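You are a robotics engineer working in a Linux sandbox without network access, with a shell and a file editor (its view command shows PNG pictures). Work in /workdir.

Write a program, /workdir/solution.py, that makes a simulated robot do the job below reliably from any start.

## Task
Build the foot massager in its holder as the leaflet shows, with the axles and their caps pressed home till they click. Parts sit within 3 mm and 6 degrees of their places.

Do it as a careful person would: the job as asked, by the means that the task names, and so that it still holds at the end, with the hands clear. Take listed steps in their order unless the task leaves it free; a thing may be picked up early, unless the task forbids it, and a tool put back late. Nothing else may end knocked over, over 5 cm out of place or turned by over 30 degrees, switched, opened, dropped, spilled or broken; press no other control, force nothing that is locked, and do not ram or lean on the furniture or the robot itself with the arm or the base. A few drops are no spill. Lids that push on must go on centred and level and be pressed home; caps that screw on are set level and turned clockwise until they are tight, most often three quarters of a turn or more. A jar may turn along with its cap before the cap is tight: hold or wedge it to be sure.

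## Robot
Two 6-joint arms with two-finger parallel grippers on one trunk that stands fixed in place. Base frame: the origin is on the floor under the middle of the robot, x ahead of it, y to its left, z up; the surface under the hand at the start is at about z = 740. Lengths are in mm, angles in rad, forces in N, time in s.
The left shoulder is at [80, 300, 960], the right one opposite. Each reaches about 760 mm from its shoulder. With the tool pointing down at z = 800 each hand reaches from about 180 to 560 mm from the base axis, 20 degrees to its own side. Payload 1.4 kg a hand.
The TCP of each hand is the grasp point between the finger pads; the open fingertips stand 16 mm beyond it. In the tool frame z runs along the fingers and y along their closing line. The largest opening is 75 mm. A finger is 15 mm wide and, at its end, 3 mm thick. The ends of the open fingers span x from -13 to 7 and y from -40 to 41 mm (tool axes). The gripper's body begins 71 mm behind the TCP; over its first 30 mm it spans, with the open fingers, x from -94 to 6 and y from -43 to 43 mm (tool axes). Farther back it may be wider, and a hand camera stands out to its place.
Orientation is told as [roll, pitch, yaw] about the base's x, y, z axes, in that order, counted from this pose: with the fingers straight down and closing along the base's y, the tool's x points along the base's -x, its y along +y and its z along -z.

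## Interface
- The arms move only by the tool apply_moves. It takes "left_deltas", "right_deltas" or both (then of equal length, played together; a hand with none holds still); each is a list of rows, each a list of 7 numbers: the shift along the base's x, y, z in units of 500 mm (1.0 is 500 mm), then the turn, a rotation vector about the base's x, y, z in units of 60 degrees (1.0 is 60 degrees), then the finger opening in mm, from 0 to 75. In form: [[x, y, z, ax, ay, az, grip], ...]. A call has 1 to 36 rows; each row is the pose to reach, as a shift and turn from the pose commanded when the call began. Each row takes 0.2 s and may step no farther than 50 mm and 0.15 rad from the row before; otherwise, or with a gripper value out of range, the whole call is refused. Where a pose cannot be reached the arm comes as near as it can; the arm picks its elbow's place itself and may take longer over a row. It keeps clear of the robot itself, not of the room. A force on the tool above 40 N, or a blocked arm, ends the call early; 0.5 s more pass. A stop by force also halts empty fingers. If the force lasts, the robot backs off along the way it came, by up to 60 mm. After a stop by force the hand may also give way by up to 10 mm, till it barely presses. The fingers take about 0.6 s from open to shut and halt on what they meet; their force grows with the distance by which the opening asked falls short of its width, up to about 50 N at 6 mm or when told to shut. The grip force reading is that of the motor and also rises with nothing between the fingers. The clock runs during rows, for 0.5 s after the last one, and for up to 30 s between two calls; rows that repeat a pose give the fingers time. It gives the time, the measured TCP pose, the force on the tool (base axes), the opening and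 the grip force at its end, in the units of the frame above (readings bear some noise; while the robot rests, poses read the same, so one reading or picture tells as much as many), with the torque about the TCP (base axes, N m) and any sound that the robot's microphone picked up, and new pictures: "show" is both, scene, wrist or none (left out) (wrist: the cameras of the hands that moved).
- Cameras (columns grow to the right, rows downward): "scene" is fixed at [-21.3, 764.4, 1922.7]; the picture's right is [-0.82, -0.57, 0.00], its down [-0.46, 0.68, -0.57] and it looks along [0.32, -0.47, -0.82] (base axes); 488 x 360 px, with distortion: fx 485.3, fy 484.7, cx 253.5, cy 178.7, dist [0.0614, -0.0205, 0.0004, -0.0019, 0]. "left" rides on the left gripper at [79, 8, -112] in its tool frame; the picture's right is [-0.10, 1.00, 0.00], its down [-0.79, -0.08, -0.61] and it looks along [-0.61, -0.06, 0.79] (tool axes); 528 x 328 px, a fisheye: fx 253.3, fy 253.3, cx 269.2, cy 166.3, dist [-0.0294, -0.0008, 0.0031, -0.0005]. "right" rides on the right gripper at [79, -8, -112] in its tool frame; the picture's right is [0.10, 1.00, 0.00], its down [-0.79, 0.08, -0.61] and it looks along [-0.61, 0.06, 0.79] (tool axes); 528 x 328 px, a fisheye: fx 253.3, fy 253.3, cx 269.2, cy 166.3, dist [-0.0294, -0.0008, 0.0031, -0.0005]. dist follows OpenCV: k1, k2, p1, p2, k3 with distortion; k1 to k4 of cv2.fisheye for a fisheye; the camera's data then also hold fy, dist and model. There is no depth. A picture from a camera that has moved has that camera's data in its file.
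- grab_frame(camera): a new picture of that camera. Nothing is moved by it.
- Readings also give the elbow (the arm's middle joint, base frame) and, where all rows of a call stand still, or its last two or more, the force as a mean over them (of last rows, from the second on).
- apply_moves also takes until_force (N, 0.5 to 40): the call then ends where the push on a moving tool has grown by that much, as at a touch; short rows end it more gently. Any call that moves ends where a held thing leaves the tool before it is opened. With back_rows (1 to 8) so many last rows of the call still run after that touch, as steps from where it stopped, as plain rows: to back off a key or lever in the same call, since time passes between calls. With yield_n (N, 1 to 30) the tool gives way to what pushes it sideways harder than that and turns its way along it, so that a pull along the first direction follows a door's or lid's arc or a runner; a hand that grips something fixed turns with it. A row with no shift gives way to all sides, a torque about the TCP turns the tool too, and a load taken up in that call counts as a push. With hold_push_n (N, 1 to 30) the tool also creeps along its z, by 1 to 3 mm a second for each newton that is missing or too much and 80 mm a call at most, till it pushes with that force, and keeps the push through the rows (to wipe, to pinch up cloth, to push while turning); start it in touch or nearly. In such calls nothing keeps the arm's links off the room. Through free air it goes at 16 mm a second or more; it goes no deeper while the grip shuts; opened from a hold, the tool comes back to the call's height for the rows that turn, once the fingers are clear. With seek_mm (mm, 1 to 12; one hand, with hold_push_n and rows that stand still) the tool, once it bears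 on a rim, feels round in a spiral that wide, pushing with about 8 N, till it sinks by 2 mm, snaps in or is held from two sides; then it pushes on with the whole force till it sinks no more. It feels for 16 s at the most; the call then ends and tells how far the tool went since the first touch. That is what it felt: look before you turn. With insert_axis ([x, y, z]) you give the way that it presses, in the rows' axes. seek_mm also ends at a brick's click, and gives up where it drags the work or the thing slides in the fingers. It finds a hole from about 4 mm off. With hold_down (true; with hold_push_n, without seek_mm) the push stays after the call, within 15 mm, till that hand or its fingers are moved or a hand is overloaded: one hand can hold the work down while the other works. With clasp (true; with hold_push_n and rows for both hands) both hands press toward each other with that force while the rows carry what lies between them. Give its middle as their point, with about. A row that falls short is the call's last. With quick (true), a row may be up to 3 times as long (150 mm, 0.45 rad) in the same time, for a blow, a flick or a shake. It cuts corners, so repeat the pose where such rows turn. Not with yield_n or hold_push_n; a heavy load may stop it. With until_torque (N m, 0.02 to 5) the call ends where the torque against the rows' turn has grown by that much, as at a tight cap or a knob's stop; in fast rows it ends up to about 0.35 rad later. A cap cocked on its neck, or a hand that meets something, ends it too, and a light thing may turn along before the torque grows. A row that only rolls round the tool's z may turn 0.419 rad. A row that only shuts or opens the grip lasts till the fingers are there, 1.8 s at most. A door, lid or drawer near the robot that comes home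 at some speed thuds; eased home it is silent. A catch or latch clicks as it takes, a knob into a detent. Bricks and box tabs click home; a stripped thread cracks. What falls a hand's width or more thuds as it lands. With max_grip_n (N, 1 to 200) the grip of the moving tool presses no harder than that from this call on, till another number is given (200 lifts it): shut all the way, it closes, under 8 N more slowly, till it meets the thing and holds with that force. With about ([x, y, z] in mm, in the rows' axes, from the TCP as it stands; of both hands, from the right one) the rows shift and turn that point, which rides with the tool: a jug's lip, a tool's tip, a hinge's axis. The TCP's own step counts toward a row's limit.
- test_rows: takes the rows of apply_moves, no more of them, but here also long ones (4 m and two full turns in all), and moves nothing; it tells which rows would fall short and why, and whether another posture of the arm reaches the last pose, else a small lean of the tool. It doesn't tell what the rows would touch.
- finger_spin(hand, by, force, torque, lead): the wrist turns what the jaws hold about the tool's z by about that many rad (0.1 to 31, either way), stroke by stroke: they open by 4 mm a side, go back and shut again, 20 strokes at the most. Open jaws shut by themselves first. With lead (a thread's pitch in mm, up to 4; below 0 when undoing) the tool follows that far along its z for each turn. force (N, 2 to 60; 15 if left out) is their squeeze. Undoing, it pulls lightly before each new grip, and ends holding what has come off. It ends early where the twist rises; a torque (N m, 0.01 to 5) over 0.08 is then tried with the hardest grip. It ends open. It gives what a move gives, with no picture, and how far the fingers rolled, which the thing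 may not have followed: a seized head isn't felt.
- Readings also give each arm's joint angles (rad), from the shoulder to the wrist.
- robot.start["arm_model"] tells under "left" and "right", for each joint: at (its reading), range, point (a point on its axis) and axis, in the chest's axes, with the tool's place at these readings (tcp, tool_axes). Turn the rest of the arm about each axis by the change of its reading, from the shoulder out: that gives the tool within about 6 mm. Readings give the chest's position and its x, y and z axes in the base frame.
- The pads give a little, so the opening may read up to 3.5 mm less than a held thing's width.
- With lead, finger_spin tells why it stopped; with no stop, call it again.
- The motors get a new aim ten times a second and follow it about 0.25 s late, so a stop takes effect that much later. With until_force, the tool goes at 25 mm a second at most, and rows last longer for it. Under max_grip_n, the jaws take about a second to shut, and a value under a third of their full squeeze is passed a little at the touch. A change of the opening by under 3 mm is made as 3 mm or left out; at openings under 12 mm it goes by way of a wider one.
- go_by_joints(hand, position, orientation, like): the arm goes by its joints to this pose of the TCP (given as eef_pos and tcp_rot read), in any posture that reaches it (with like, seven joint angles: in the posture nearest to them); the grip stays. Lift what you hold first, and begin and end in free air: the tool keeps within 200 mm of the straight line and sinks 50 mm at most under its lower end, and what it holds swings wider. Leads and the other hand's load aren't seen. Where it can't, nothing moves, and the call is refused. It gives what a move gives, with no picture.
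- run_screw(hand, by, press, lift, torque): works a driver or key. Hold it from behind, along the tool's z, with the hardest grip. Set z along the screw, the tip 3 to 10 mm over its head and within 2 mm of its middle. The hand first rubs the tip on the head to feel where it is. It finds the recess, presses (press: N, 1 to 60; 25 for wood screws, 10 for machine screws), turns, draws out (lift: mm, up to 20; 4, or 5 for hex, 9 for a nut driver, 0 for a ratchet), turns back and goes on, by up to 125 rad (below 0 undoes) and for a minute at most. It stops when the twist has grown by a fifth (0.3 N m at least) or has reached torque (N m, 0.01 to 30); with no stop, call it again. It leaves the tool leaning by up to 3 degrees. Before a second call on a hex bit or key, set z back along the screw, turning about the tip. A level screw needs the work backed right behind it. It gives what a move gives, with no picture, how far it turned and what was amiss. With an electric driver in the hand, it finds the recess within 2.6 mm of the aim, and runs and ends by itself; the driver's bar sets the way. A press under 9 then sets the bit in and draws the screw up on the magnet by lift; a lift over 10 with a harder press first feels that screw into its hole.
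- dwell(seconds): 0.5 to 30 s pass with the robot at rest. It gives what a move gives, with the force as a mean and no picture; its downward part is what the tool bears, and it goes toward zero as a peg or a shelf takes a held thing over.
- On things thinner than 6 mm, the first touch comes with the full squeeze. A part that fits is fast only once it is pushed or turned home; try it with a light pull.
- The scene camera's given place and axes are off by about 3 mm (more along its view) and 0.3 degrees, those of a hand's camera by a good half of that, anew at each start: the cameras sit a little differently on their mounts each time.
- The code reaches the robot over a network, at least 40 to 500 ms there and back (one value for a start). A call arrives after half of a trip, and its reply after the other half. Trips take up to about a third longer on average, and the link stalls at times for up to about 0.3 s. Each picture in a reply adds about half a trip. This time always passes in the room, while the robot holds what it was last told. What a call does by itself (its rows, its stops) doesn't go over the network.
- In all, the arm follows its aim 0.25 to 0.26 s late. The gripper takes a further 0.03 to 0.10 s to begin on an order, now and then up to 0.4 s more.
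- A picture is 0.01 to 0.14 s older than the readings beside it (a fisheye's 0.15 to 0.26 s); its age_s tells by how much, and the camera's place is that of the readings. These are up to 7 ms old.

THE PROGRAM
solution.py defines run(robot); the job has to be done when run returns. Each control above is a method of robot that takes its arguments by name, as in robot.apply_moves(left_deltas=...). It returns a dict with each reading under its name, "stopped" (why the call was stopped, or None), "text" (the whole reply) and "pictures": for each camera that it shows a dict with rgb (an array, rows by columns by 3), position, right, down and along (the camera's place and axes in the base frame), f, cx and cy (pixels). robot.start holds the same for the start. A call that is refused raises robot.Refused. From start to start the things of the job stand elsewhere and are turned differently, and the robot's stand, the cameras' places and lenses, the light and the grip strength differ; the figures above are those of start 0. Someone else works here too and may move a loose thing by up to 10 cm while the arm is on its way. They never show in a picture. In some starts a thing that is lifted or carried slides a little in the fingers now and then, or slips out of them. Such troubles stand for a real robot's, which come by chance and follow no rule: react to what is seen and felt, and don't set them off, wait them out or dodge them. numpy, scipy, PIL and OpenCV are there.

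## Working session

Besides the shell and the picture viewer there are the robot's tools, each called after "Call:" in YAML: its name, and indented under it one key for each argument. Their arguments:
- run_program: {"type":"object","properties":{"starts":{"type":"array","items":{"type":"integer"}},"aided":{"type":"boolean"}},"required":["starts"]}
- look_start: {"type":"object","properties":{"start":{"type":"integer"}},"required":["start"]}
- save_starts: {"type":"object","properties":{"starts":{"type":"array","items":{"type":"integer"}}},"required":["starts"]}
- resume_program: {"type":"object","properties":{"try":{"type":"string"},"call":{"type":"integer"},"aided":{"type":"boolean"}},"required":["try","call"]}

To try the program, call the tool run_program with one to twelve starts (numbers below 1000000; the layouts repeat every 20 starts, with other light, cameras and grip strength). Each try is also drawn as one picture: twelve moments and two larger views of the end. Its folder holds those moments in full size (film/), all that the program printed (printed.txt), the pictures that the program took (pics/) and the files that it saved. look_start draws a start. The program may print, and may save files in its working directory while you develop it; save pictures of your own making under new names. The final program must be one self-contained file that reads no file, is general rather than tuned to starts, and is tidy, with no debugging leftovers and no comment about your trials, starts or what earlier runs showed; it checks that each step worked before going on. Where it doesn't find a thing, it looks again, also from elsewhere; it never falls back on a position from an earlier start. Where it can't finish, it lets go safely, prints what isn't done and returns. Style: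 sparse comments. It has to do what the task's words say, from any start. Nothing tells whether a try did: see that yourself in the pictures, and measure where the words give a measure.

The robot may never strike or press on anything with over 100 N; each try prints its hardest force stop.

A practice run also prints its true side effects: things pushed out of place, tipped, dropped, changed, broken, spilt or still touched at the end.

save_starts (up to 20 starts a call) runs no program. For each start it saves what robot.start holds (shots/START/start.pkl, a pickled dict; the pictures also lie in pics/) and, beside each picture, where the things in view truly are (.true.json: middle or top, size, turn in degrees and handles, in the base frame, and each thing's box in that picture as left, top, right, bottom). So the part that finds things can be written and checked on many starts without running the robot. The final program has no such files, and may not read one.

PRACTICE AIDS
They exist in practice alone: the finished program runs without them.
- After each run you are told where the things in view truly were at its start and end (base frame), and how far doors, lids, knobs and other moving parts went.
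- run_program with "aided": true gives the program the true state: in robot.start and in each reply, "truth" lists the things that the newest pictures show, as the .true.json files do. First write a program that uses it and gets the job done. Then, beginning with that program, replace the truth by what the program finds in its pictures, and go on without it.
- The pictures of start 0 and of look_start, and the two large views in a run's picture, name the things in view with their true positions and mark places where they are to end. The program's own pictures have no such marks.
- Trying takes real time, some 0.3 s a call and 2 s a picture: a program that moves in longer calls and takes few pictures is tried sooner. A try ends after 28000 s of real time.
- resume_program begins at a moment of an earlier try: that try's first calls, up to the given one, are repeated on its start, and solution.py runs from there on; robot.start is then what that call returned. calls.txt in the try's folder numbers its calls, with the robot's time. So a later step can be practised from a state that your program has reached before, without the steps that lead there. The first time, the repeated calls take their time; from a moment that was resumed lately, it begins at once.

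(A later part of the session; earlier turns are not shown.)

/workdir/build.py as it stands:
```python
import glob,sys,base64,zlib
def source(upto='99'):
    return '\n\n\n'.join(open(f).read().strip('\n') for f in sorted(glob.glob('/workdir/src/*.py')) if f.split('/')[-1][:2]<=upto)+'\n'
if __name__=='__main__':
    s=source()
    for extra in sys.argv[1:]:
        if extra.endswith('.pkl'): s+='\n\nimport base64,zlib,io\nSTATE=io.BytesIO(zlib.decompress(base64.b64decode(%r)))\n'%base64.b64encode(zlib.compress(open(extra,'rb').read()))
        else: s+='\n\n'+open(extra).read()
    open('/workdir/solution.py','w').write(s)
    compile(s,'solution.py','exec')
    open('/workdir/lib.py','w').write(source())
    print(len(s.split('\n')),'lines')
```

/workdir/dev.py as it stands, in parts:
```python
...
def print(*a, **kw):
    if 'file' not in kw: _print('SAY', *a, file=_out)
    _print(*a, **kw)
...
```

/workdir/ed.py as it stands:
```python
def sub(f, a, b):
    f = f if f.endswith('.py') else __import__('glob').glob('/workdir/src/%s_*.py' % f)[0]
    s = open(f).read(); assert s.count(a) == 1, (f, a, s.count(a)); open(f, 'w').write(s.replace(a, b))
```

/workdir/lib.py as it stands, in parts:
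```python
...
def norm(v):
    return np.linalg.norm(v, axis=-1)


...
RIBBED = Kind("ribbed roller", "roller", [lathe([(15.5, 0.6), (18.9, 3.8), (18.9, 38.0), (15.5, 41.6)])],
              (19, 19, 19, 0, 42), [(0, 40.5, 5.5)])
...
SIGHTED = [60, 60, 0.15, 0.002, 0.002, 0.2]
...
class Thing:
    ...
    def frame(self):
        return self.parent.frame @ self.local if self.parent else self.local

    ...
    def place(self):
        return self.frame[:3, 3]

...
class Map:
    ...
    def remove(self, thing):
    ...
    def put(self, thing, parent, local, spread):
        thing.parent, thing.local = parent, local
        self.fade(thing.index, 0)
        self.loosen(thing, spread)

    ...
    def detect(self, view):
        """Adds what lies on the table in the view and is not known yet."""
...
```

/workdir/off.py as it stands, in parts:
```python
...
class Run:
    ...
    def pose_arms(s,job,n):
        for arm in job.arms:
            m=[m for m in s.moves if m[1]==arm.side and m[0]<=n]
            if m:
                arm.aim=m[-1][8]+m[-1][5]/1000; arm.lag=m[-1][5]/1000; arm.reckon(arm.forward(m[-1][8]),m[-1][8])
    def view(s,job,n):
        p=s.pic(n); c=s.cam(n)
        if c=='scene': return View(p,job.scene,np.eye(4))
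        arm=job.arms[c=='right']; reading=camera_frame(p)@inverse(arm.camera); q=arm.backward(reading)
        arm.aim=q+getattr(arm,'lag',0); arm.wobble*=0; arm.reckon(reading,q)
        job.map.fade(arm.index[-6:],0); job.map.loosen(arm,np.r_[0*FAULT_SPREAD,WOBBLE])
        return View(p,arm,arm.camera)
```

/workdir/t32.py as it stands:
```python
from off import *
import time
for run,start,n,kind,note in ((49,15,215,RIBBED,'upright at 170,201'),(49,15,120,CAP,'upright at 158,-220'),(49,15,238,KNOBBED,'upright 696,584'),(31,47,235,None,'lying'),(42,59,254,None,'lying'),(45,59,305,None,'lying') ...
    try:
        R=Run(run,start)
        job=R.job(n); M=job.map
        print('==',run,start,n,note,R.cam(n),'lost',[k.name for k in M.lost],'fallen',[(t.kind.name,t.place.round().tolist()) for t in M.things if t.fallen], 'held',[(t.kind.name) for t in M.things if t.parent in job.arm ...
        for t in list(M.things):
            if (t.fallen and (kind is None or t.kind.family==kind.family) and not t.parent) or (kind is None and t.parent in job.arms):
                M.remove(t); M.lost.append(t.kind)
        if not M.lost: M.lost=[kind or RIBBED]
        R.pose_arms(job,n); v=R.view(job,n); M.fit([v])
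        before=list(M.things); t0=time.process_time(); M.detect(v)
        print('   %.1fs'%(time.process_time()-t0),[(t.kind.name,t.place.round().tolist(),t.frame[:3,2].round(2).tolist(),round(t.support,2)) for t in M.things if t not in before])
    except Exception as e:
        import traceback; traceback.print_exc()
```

```bash
cd /workdir && sed -n 1,324p src/50_map.py
```

```text
SIGHTED = [60, 60, 0.15, 0.002, 0.002, 0.2]


def lever(arm):
    """Carries a step (shift, turn) of a body over to a point of it that lies arm away."""
    out = np.eye(6)
    out[:3, 3:] = np.cross(arm, np.eye(3))
    return out


def search(score, covariance, first=3000):
    """The step with the best score, by rounds of ever narrower draws."""
    draw = np.random.default_rng(1)
    root = np.linalg.cholesky(covariance + 1e-12 * np.eye(len(covariance)))
    steps = np.zeros((1, len(root)))
    for count, scale in ((first, 1.2), (600, 0.35), (400, 0.18), (300, 0.09), (200, 0.05)):
        tries = steps[draw.integers(len(steps), size=count)] + scale * draw.normal(size=(count, len(root)))
        steps = np.vstack([steps, tries])
        worth = score(steps @ root.T) - 0.004 * norm(steps) ** 2
        steps = steps[np.argsort(-worth)[:12]]
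    return root @ steps[0], worth.max()


class Thing:
    """A rigid body whose pose is kept relative to its parent: the room, another thing or a hand."""

    def __init__(self, kind, local, parent=None):
        self.kind, self.local, self.parent = kind, local, parent
        self.index, self.shade, self.support, self.clash = None, 0.0, 0.0, 0.0
        self.seen, self.shown, self.strikes, self.tries = 0, 0, 0, 0
        self.fallen, self.examined = False, False

    @property
    def frame(self):
        return self.parent.frame @ self.local if self.parent else self.local

    @property
    def place(self):
        return self.frame[:3, 3]

    @property
    def gainsaid(self):
        """Whether the last pictures showed the cloth in its place; a glossy face may mirror some."""
        return self.clash > (0.5 if self.support > 0.6 else 0.2)

    def hulls(self):
        frame = self.frame
        return [carry(frame, hull) for hull in self.kind.hulls]

    def nudge(self, step):
        self.local = bump(self.local, step)

    def slope(self, size):
        rows = np.eye(size)[self.index]
        if self.parent:
            base = self.parent.frame
            rows = np.kron(np.eye(2), base[:3, :3]) @ rows + lever(self.place - base[:3, 3]) @ self.parent.slope(size)
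        return rows


class Map:
    """The things, the scene camera and the faults of the arms, estimated together from outlines in pictures."""

    def __init__(self):
        self.bodies, self.things, self.arms, self.doubt = [], [], [], np.zeros((0, 0))
        self.racked, self.stand_heading, self.lost = [-1, 0, 1], 0.0, []

    def add(self, body, spread):
        body.index = len(self.doubt) + np.arange(len(spread))
        self.doubt = np.pad(self.doubt, (0, len(spread)))
        self.loosen(body, spread)
        self.bodies.append(body)
        if getattr(body, "kind", None):
            self.things.append(body)
        return body

    def remove(self, thing):
        children = [other for other in self.things if other.parent is thing]
        if thing.kind is STAND:
            self.racked, self.stand_heading = self.slots(thing), heading(thing.frame)
        for child in children:
            self.remove(child)
        keep = np.setdiff1d(np.arange(len(self.doubt)), thing.index)
        self.doubt = self.doubt[np.ix_(keep, keep)]
        self.bodies.remove(thing)
        self.things.remove(thing)
        for body in self.bodies:
            body.index = np.searchsorted(keep, body.index)

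    def slots(self, stand):
        return [round(axle.local[0, 3] / STAND_PITCH) for axle in self.things if axle.parent is stand]

    def rack(self, stand, slot):
        return self.add(Thing(AXLE, pose([slot * STAND_PITCH, 0, 8]), stand), [0.7, 0.7, 0.2, 0.015, 0.015, 0])

    def lose(self, part):
        """Takes a part off the map that may now lie anywhere and any way up."""
        self.remove(part)
        self.lost.append(part.kind)

    def loosen(self, body, spread):
        """Adds doubt about a body: a spread for each of its numbers, or rows of numbers that vary together."""
        modes = np.diag(spread) if np.ndim(spread) == 1 else spread
        self.doubt[np.ix_(body.index, body.index)] += modes.T @ modes

    def fade(self, index, share):
        self.doubt[index] *= share
        self.doubt[:, index] *= share

    def put(self, thing, parent, local, spread):
        thing.parent, thing.local = parent, local
        self.fade(thing.index, 0)
        self.loosen(thing, spread)

    def hand_over(self, thing, parent):
        size, frame = len(self.doubt), thing.frame
        before = thing.slope(size)
        thing.parent, thing.local = parent, inverse(parent.frame) @ frame if parent else frame
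        after = thing.slope(size)
        own = after[:, thing.index].copy()
        after[:, thing.index] = 0
        change = np.eye(size)
        change[thing.index] = own.T @ (before - after)
        self.doubt = change @ self.doubt @ change.T

    def of(self, family):
        return [thing for thing in self.things if thing.kind.family == family]

    def relative(self, body, other):
        """How the pose of body as seen from other depends on the estimate."""
        size = len(self.doubt)
        return body.slope(size) - lever(body.frame[:3, 3] - other.frame[:3, 3]) @ other.slope(size)

    def nudge(self, step):
        for body in self.bodies:
            body.nudge(step[body.index])

    def stage(self, view):
        """Draws what the view should show: how many bodies cover each pixel, and where the robot hides them."""
        view.frame = view.mount.frame @ view.offset
        view.things = [thing for thing in self.things if view.covers(thing.hulls()[0])]
        view.crowd, view.robot = np.zeros(view.shape, np.uint8), view.shelf()
        for thing in view.things:
            for hull in thing.hulls() if thing.kind is not LEAFLET else ():
                layer = np.zeros(view.shape, np.uint8)
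                view.paint(layer, hull, 1)
                view.crowd += layer
        for arm in self.arms:
            for hull in arm.hulls(arm is view.mount):
                if view.covers(hull):
                    view.paint(view.robot, hull, 1, grow=2)

    def contour(self, view, thing):
        """The open points of the thing's outline and holes with their outward directions, in space and in pixels."""
        frame, held = thing.frame, thing.parent is view.mount
        parts = [(hull, thing.kind.colour) for hull in thing.hulls()]
        if unit(view.eye - thing.place) @ frame[:3, 2] > 0.35:
            parts += [(carry(frame, hole), "hole") for hole in thing.kind.holes]
        for hull, look in parts:
            points, outward = outline(hull, view.eye, (1.5 if look == "hole" else 3.0) / view.focal[0])
            pixels = view.project(points)
            normals = unit(view.project(points + 0.1 * outward) - pixels)
            inner, outer = pixels - 2 * normals, pixels + 2.5 * normals
            clear = view.pick(view.valid, inner) & view.pick(view.valid, outer) > 0
            clear &= held | (view.pick(view.robot, pixels) == 0)
            if look == "hole":
                clear &= held | (view.pick(view.crowd, pixels) <= len(thing.kind.hulls))
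                clear &= np.ptp(pixels, axis=0).max() > 6
            else:
                clear &= (view.pick(view.crowd, outer) == 0) & (view.pick(view.crowd, inner) <= 1)
            if clear.sum() > 3:
                yield look, points[clear], outward[clear], pixels[clear], normals[clear]

    def vagueness(self, mount):
        """How the pose of a camera's mount beside the holder depends on the estimate, and its covariance."""
        holders = self.of("holder")
        rows = self.relative(mount, holders[0]) if holders else mount.slope(len(self.doubt))
        return rows, rows @ self.doubt @ rows.T

    def probes(self, view, things):
        """Points just inside and just outside the open outlines, more of them where these bend."""
        pairs = [np.zeros((2, 0, 3))]
        for thing in things:
            margin = min(0.02 * norm(thing.place - view.eye), thing.kind.block[1] / 2)
            for look, points, outward, _, normals in self.contour(view, thing):
                way = np.cumsum(0.1 + np.minimum(norm(normals - np.roll(normals, 1, 0)), 0.8))
                some = np.searchsorted(way, np.linspace(0, way[-1], max(int(way[-1] / 0.6), 12)))
                if look in ("wood", "red"):
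                    pairs.append([points[some] + side * margin * outward[some] for side in (-1, 1)])
        return np.concatenate(pairs, 1)

    def register(self, views, body, spread):
        """Searches for a hand or a thing that is too far off for outlines to be traced; gives rows and their step."""
        hand, tests = body in self.arms, []
        for view in views:
            self.stage(view)
            image = view.wood.astype(np.float32) - view.blue - view.white
            things = [thing for thing in view.things
                      if (view.mount is body and thing.parent not in self.arms if hand else thing is body)]
            if things and not hand:
                own = np.zeros(view.shape, np.uint8)
                view.paint(own, body.hulls()[0], 1)
                image = 2 * view.red - np.abs(image) if body.kind is CAP else image * (view.crowd <= own)
            pairs = self.probes(view, things)
            pairs = pairs[:, np.any(view.pick(image, view.project(pairs)) != 0, 0)]
            if pairs.shape[1] > 4:
                image = cv2.GaussianBlur(image.astype(np.float32), (0, 0), 2.5)
                tests.append((view, image, pairs[:, ::pairs.shape[1] // 150 + 1]))

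        def score(steps):
            moved = (body.frame @ inverse(bump(body.frame, steps)) if hand
                     else body.parent.frame @ bump(body.local, steps) @ inverse(body.frame))
            worth = 0
            for view, image, pairs in tests:
                within, beside = (view.pick(image, view.project(carry(moved, points))) for points in pairs)
                worth += (np.minimum(within, 0) + np.maximum(within, 0) * np.maximum(-beside, 0) * 2).mean(1)
            return worth

        if not tests:
            return None
        rows = self.vagueness(body)[0] if hand else np.eye(len(self.doubt))[body.index]
        before = self.doubt.copy()
        self.loosen(body, spread)
        step, worth = search(score, rows @ self.doubt @ rows.T)
        if worth > score(np.zeros((1, 6)))[0] + 0.35:
            return rows, step
        self.doubt = before

    def trace(self, view, thing, doubt, slack):
        """The offsets of the thing's edges in the view from where they are expected, and their slopes."""
        rows = self.relative(thing, view.mount)
        vague = rows @ doubt @ rows.T
        slopes, offsets, count = [], [], 0
        for look, points, outward, pixels, normals in self.contour(view, thing):
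            pull = outward * norm(view.project(points + 0.1 * outward) - pixels)[:, None] * 10
            slope = np.c_[pull, np.cross(points - thing.place, pull)]
            reach = min(2.5 * np.sqrt(np.einsum("ni,ij,nj->n", slope, vague, slope).mean()) + slack, 14)
            offset, found = view.edges(pixels, normals, reach if thing.seen else min(reach, slack + 2), look)
            slopes.append(np.c_[slope, np.eye(2)[int(look == "hole")] + 0 * pixels][found])
            offsets.append(offset[found])
            count += len(found)
        return (rows, np.vstack(slopes), np.concatenate(offsets), count) if count else None

    def fit(self, views, only=None, astray=()):
        """Fits the estimate to the views; astray names bodies that may be far off, each with how far."""
        def gain(doubt, rows):
            return doubt @ rows.T @ inverse(rows @ doubt @ rows.T + np.diag(np.repeat([0.04, 1e-6], 3)))

        size = len(self.doubt)
        total, leads = np.zeros(size), []
        for rows, step in filter(None, (self.register(views, body, spread) for body, spread in astray)):
            step = gain(self.doubt, rows) @ step
            self.nudge(step)
            total += step
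            leads.append(rows)
        prior = doubt = self.doubt
        for rows in leads:
            doubt = doubt - 0.9 * gain(doubt, rows) @ rows @ doubt
        for slack in (3.0, 3.0, 2.2, 1.8):
            traces = []
            for view in views:
                self.stage(view)
                traces += [(view, thing, self.trace(view, thing, doubt, slack))
                           for thing in view.things if not only or thing in only]
            traces = [(view, thing, *found) for view, thing, found in traces if found]
            step = np.zeros(size)
            for scale in (2 * slack, slack, slack / 2, slack / 3):
                info, pull = np.zeros((size, size)), np.zeros(size)
                for view, thing, rows, slope, offset, _ in traces:
                    if len(offset) < 4:
                        continue
                    weight = 4 / (1 + ((offset - slope[:, :6] @ (rows @ step)) / scale) ** 2) ** 2
                    a, b = slope.T * weight @ slope, slope.T * weight @ offset
                    pixel = norm(thing.place - view.eye) / view.focal[0]
                    shift = np.hypot(0.12, 0.2 * pixel)
                    flaws = np.r_[np.full(3, shift), np.full(3, shift / max(thing.kind.block)), 0.4, 0.5]
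                    share = np.eye(8) - a @ inverse(a + np.diag(flaws ** -2.0))
                    used = np.flatnonzero(rows.any(0))
                    info[np.ix_(used, used)] += rows[:, used].T @ (share @ a)[:6, :6] @ rows[:, used]
                    pull += rows.T @ (share @ b)[:6]
                doubt = np.linalg.solve(np.eye(size) + prior @ info, prior)
                step = doubt @ (pull + info @ total) - total
            self.nudge(step)
            total += step
        self.doubt = (doubt + doubt.T) / 2
        for thing in only or self.things:
            thing.support, thing.clash, thing.shown = 0.0, 0.0, 0
        for view, thing, rows, slope, offset, count in traces:
            close = np.sum(np.abs(offset - slope[:, :6] @ (rows @ step)) < 1.3)
            thing.support, thing.shown = max(thing.support, close / max(count, 12)), max(thing.shown, count)
        for view in views:
            self.stage(view)
            for thing in view.things:
                if not only or thing in only:
                    self.judge(view, thing)

    @staticmethod
    def bare(view, thing, margin):
        """The share of the thing's outline, taken margin pixels inside, at which the view shows the table cloth."""
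        hull = thing.hulls()[0]
        if not view.covers(hull):
            return None
        points, outward = outline(hull, view.eye, 3.0 / view.focal[0])
        pixel = norm(thing.place - view.eye) / view.focal[0]
        inner = view.project(points - min(max(margin * pixel, thing.kind.grooves), thing.kind.block[1]) * outward)
        clear = view.pick(view.valid, inner) > 0
        if thing.parent is not view.mount:
            clear &= view.pick(view.robot, inner) == 0
        return view.pick(view.blue, inner[clear]).mean() if clear.sum() >= max(6, 0.3 * len(clear)) else None

    @staticmethod
    def vacant(view, thing):
        """Whether the view lacks the thing's outline and shows cloth or paper in much of its place."""
        hull = thing.hulls()[0]
        inner = view.project(hull.mean(0) + 0.75 * (outline(hull, view.eye, 0.01)[0] - hull.mean(0)))
        return thing.support < 0.25 and view.pick(view.blue | view.white & ~view.wood, inner).mean() > 0.4

    def judge(self, view, thing):
        """Notes how far the picture gainsays the thing, and whether it is of light or dark wood."""
        bare = self.bare(view, thing, 2.5)
        if bare is None:
            return
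        thing.clash = max(thing.clash, bare)
        thing.seen += thing.support > 0.4
```

```bash
cd /workdir && cat > t33.py <<'EOF'
from off import *
R=Run(49,15); n=215
job=R.job(n); M=job.map
for t in list(M.things):
    if t.fallen and t.kind.family=='roller' and norm(t.place[:2]-(170,201))<40: M.remove(t)
M.lost=[RIBBED]
R.pose_arms(job,n); v=R.view(job,n); M.fit([v])
fit=M.fit
def loud(views,things=None,*a,**k):
    b=[(t.place.round().tolist(),t.frame[:3,2].round(2).tolist()) for t in things or []]
    r=fit(views,things,*a,**k)
    print(b,'->',[(t.place.round().tolist(),t.frame[:3,2].round(2).tolist(),round(t.support,2)) for t in things or []])
    return r
M.fit=loud
M.detect(v)
EOF
python3 t33.py
```

```text
[([179.0, 184.0, 759.0], [-0.5, 0.87, 0.0])] -> [([178.0, 183.0, 759.0], [-0.45, 0.9, -0.0], np.float64(0.68))]
[([178.0, 183.0, 759.0], [-0.45, 0.9, -0.0])] -> [([179.0, 184.0, 759.0], [-0.46, 0.89, -0.0], np.float64(0.66))]
[([158.0, 221.0, 759.0], [0.5, -0.87, -0.0])] -> [([160.0, 221.0, 759.0], [0.46, -0.89, 0.0], np.float64(0.47))]
[([162.0, 222.0, 759.0], [0.34, -0.94, -0.0])] -> [([160.0, 222.0, 759.0], [0.45, -0.89, 0.0], np.float64(0.48))]
[([158.0, 218.0, 759.0], [0.64, -0.77, -0.0])] -> [([155.0, 219.0, 759.0], [0.61, -0.79, 0.0], np.float64(0.38))]
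[([167.0, 223.0, 759.0], [0.17, -0.98, -0.0])] -> [([161.0, 222.0, 759.0], [0.42, -0.91, 0.0], np.float64(0.48))]
[([153.0, 216.0, 759.0], [0.77, -0.64, -0.0])] -> [([152.0, 216.0, 759.0], [0.73, -0.68, 0.0], np.float64(0.37))]
[([172.0, 199.0, 740.0], [0.0, 0.0, 1.0])] -> [([171.0, 200.0, 740.0], [-0.0, 0.0, 1.0], np.float64(0.65))]
[([150.0, 211.0, 759.0], [0.87, -0.5, -0.0])] -> [([152.0, 216.0, 759.0], [0.73, -0.68, 0.0], np.float64(0.42))]
[([169.0, 224.0, 759.0], [-0.0, -1.0, -0.0])] -> [([163.0, 222.0, 759.0], [0.25, -0.97, -0.0], np.float64(0.34))]
[([148.0, 197.0, 759.0], [0.87, 0.5, 0.0])] -> [([146.0, 196.0, 759.0], [0.76, 0.65, -0.0], np.float64(0.24))]
[([148.0, 194.0, 759.0], [0.77, 0.64, 0.0])] -> [([149.0, 191.0, 759.0], [0.61, 0.8, -0.0], np.float64(0.36))]
[([151.0, 205.0, 759.0], [0.94, -0.34, -0.0])] -> [([152.0, 216.0, 759.0], [0.75, -0.67, 0.0], np.float64(0.42))]
[([177.0, 221.0, 759.0], [-0.5, -0.87, -0.0])] -> [([177.0, 225.0, 759.0], [-0.69, -0.73, -0.0], np.float64(0.35))]
[([179.0, 184.0, 759.0], [-0.46, 0.89, -0.0])] -> [([179.0, 184.0, 759.0], [-0.46, 0.89, -0.0], np.float64(0.62))]
```

```bash
cd /workdir && python3 - <<'EOF'
from ed import sub
sub('50','''            self.put(part, None, frame, SIGHTED)
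            self.fit([view], [part])
            return part.support''','''            self.put(part, None, frame, SIGHTED)
            part.seen = 0
            self.fit([view], [part])
            return part.support''')
EOF
python3 build.py && python3 t33.py && python3 t32.py
```

```text
2242 lines
[([179.0, 184.0, 759.0], [-0.5, 0.87, 0.0])] -> [([178.0, 183.0, 759.0], [-0.45, 0.9, -0.0], np.float64(0.68))]
[([178.0, 183.0, 759.0], [-0.45, 0.9, -0.0])] -> [([179.0, 184.0, 759.0], [-0.46, 0.89, -0.0], np.float64(0.66))]
[([158.0, 221.0, 759.0], [0.5, -0.87, -0.0])] -> [([160.0, 222.0, 759.0], [0.46, -0.89, 0.0], np.float64(0.47))]
[([162.0, 222.0, 759.0], [0.34, -0.94, -0.0])] -> [([160.0, 222.0, 759.0], [0.45, -0.89, 0.0], np.float64(0.48))]
[([158.0, 218.0, 759.0], [0.64, -0.77, -0.0])] -> [([156.0, 220.0, 759.0], [0.59, -0.81, 0.0], np.float64(0.41))]
[([167.0, 223.0, 759.0], [0.17, -0.98, -0.0])] -> [([160.0, 222.0, 759.0], [0.43, -0.9, 0.0], np.float64(0.51))]
[([153.0, 216.0, 759.0], [0.77, -0.64, -0.0])] -> [([152.0, 216.0, 759.0], [0.73, -0.68, 0.0], np.float64(0.38))]
[([172.0, 199.0, 740.0], [0.0, 0.0, 1.0])] -> [([171.0, 200.0, 740.0], [-0.0, 0.0, 1.0], np.float64(0.62))]
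[([150.0, 211.0, 759.0], [0.87, -0.5, -0.0])] -> [([152.0, 216.0, 759.0], [0.73, -0.68, 0.0], np.float64(0.43))]
[([169.0, 224.0, 759.0], [-0.0, -1.0, -0.0])] -> [([163.0, 222.0, 759.0], [0.23, -0.97, -0.0], np.float64(0.32))]
[([148.0, 197.0, 759.0], [0.87, 0.5, 0.0])] -> [([145.0, 202.0, 759.0], [0.91, 0.43, -0.0], np.float64(0.34))]
[([148.0, 194.0, 759.0], [0.77, 0.64, 0.0])] -> [([147.0, 194.0, 759.0], [0.7, 0.72, 0.0], np.float64(0.36))]
[([151.0, 205.0, 759.0], [0.94, -0.34, -0.0])] -> [([149.0, 212.0, 759.0], [0.84, -0.54, 0.0], np.float64(0.3))]
[([177.0, 221.0, 759.0], [-0.5, -0.87, -0.0])] -> [([176.0, 225.0, 759.0], [-0.66, -0.75, -0.0], np.float64(0.33))]
[([179.0, 184.0, 759.0], [-0.46, 0.89, -0.0])] -> [([179.0, 184.0, 759.0], [-0.46, 0.89, -0.0], np.float64(0.66))]
== 49 15 215 upright at 170,201 left lost [] fallen [('knobbed roller', [378.0, -361.0, 740.0]), ('cap', [162.0, -228.0, 751.0]), ('ribbed roller', [262.0, -273.0, 740.0]), ('ribbed roller', [179.0, 184.0, 759.0])] held []
   2.7s [('knobbed roller', [179.0, 184.0, 759.0], [-0.46, 0.89, -0.0], np.float64(0.66))]
== 49 15 120 upright at 158,-220 right lost [] fallen [('knobbed roller', [379.0, -361.0, 740.0]), ('cap', [163.0, -230.0, 751.0])] held []
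   3.3s [('cap', [157.0, -220.0, 740.0], [0.0, 0.0, 1.0], np.float64(0.89))]
== 49 15 238 upright 696,584 left lost ['knobbed roller'] fallen [('knobbed roller', [379.0, -361.0, 740.0]), ('cap', [162.0, -228.0, 751.0]), ('ribbed roller', [262.0, -273.0, 740.0]), ('ribbed roller', [180.0, 185.0, 759.0])] held []
   0.1s []
== 31 47 235 lying right lost ['knobbed roller'] fallen [] held []
   1.9s [('knobbed roller', [391.0, -132.0, 759.0], [-0.27, -0.96, 0.0], np.float64(0.78)), ('cap', [366.0, -195.0, 740.0], [-0.0, -0.0, 1.0], np.float64(1.0))]
== 42 59 254 lying right lost ['knobbed roller'] fallen [] held []
   1.7s [('knobbed roller', [651.0, -629.0, 759.0], [0.4, 0.92, 0.0], np.float64(0.69))]
== 45 59 305 lying left lost [] fallen [('knobbed roller', [594.0, 362.0, 759.0])] held []
   1.5s [('knobbed roller', [597.0, 364.0, 759.0], [-0.94, -0.35, -0.0], np.float64(0.91))]
```

```bash
cd /workdir && python3 - <<'EOF'
from ed import sub
sub('50','''            if lost and thing.kind.family in ("roller", "cap"):
''','''            if lost:
                thing.kind, thing.fallen = thing.kind if thing.kind in lost else lost[0], True
            if lost and thing.kind.family in ("roller", "cap"):
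''')
sub('50','''            elif lost:
                thing.kind, thing.fallen = thing.kind if thing.kind in lost else lost[0], True
                self.lost.remove''','''            elif lost:
                self.lost.remove''')
sub('50','''            part.seen = 0
''','')
EOF
python3 build.py && python3 t33.py | tail -9 && python3 t32.py
```

```text
2242 lines
[([153.0, 216.0, 759.0], [0.77, -0.64, -0.0])] -> [([153.0, 216.0, 759.0], [0.74, -0.68, 0.0], np.float64(0.43))]
[([172.0, 199.0, 740.0], [0.0, 0.0, 1.0])] -> [([170.0, 201.0, 740.0], [0.0, -0.0, 1.0], np.float64(0.92))]
[([150.0, 211.0, 759.0], [0.87, -0.5, -0.0])] -> [([153.0, 216.0, 759.0], [0.74, -0.67, 0.0], np.float64(0.43))]
[([169.0, 224.0, 759.0], [-0.0, -1.0, -0.0])] -> [([161.0, 222.0, 759.0], [0.34, -0.94, -0.0], np.float64(0.42))]
[([148.0, 197.0, 759.0], [0.87, 0.5, 0.0])] -> [([146.0, 201.0, 759.0], [0.89, 0.45, -0.0], np.float64(0.4))]
[([148.0, 194.0, 759.0], [0.77, 0.64, 0.0])] -> [([147.0, 194.0, 759.0], [0.73, 0.69, 0.0], np.float64(0.42))]
[([151.0, 205.0, 759.0], [0.94, -0.34, -0.0])] -> [([153.0, 216.0, 759.0], [0.75, -0.66, 0.0], np.float64(0.46))]
[([177.0, 221.0, 759.0], [-0.5, -0.87, -0.0])] -> [([176.0, 224.0, 759.0], [-0.65, -0.76, -0.0], np.float64(0.31))]
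[([170.0, 201.0, 740.0], [0.0, -0.0, 1.0])] -> [([170.0, 201.0, 740.0], [0.0, -0.0, 1.0], np.float64(0.93))]
== 49 15 215 upright at 170,201 left lost [] fallen [('knobbed roller', [378.0, -361.0, 740.0]), ('cap', [162.0, -228.0, 751.0]), ('ribbed roller', [262.0, -273.0, 740.0]), ('ribbed roller', [179.0, 184.0, 759.0])] held []
   2.5s [('knobbed roller', [179.0, 184.0, 759.0], [-0.46, 0.89, -0.0], np.float64(0.62))]
== 49 15 120 upright at 158,-220 right lost [] fallen [('knobbed roller', [379.0, -361.0, 740.0]), ('cap', [163.0, -230.0, 751.0])] held []
   3.3s [('cap', [157.0, -220.0, 740.0], [0.0, 0.0, 1.0], np.float64(0.95))]
== 49 15 238 upright 696,584 left lost ['knobbed roller'] fallen [('knobbed roller', [379.0, -361.0, 740.0]), ('cap', [162.0, -228.0, 751.0]), ('ribbed roller', [262.0, -273.0, 740.0]), ('ribbed roller', [180.0, 185.0, 759.0])] held []
   0.1s []
== 31 47 235 lying right lost ['knobbed roller'] fallen [] held []
   1.9s [('knobbed roller', [380.0, -173.0, 759.0], [0.26, 0.96, -0.0], np.float64(0.82)), ('cap', [366.0, -195.0, 740.0], [-0.0, -0.0, 1.0], np.float64(1.0))]
== 42 59 254 lying right lost ['knobbed roller'] fallen [] held []
   1.6s [('knobbed roller', [651.0, -629.0, 759.0], [0.4, 0.92, 0.0], np.float64(0.71))]
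== 45 59 305 lying left lost [] fallen [('knobbed roller', [594.0, 362.0, 759.0])] held []
   1.4s [('knobbed roller', [597.0, 364.0, 759.0], [-0.94, -0.35, -0.0], np.float64(0.91))]
```

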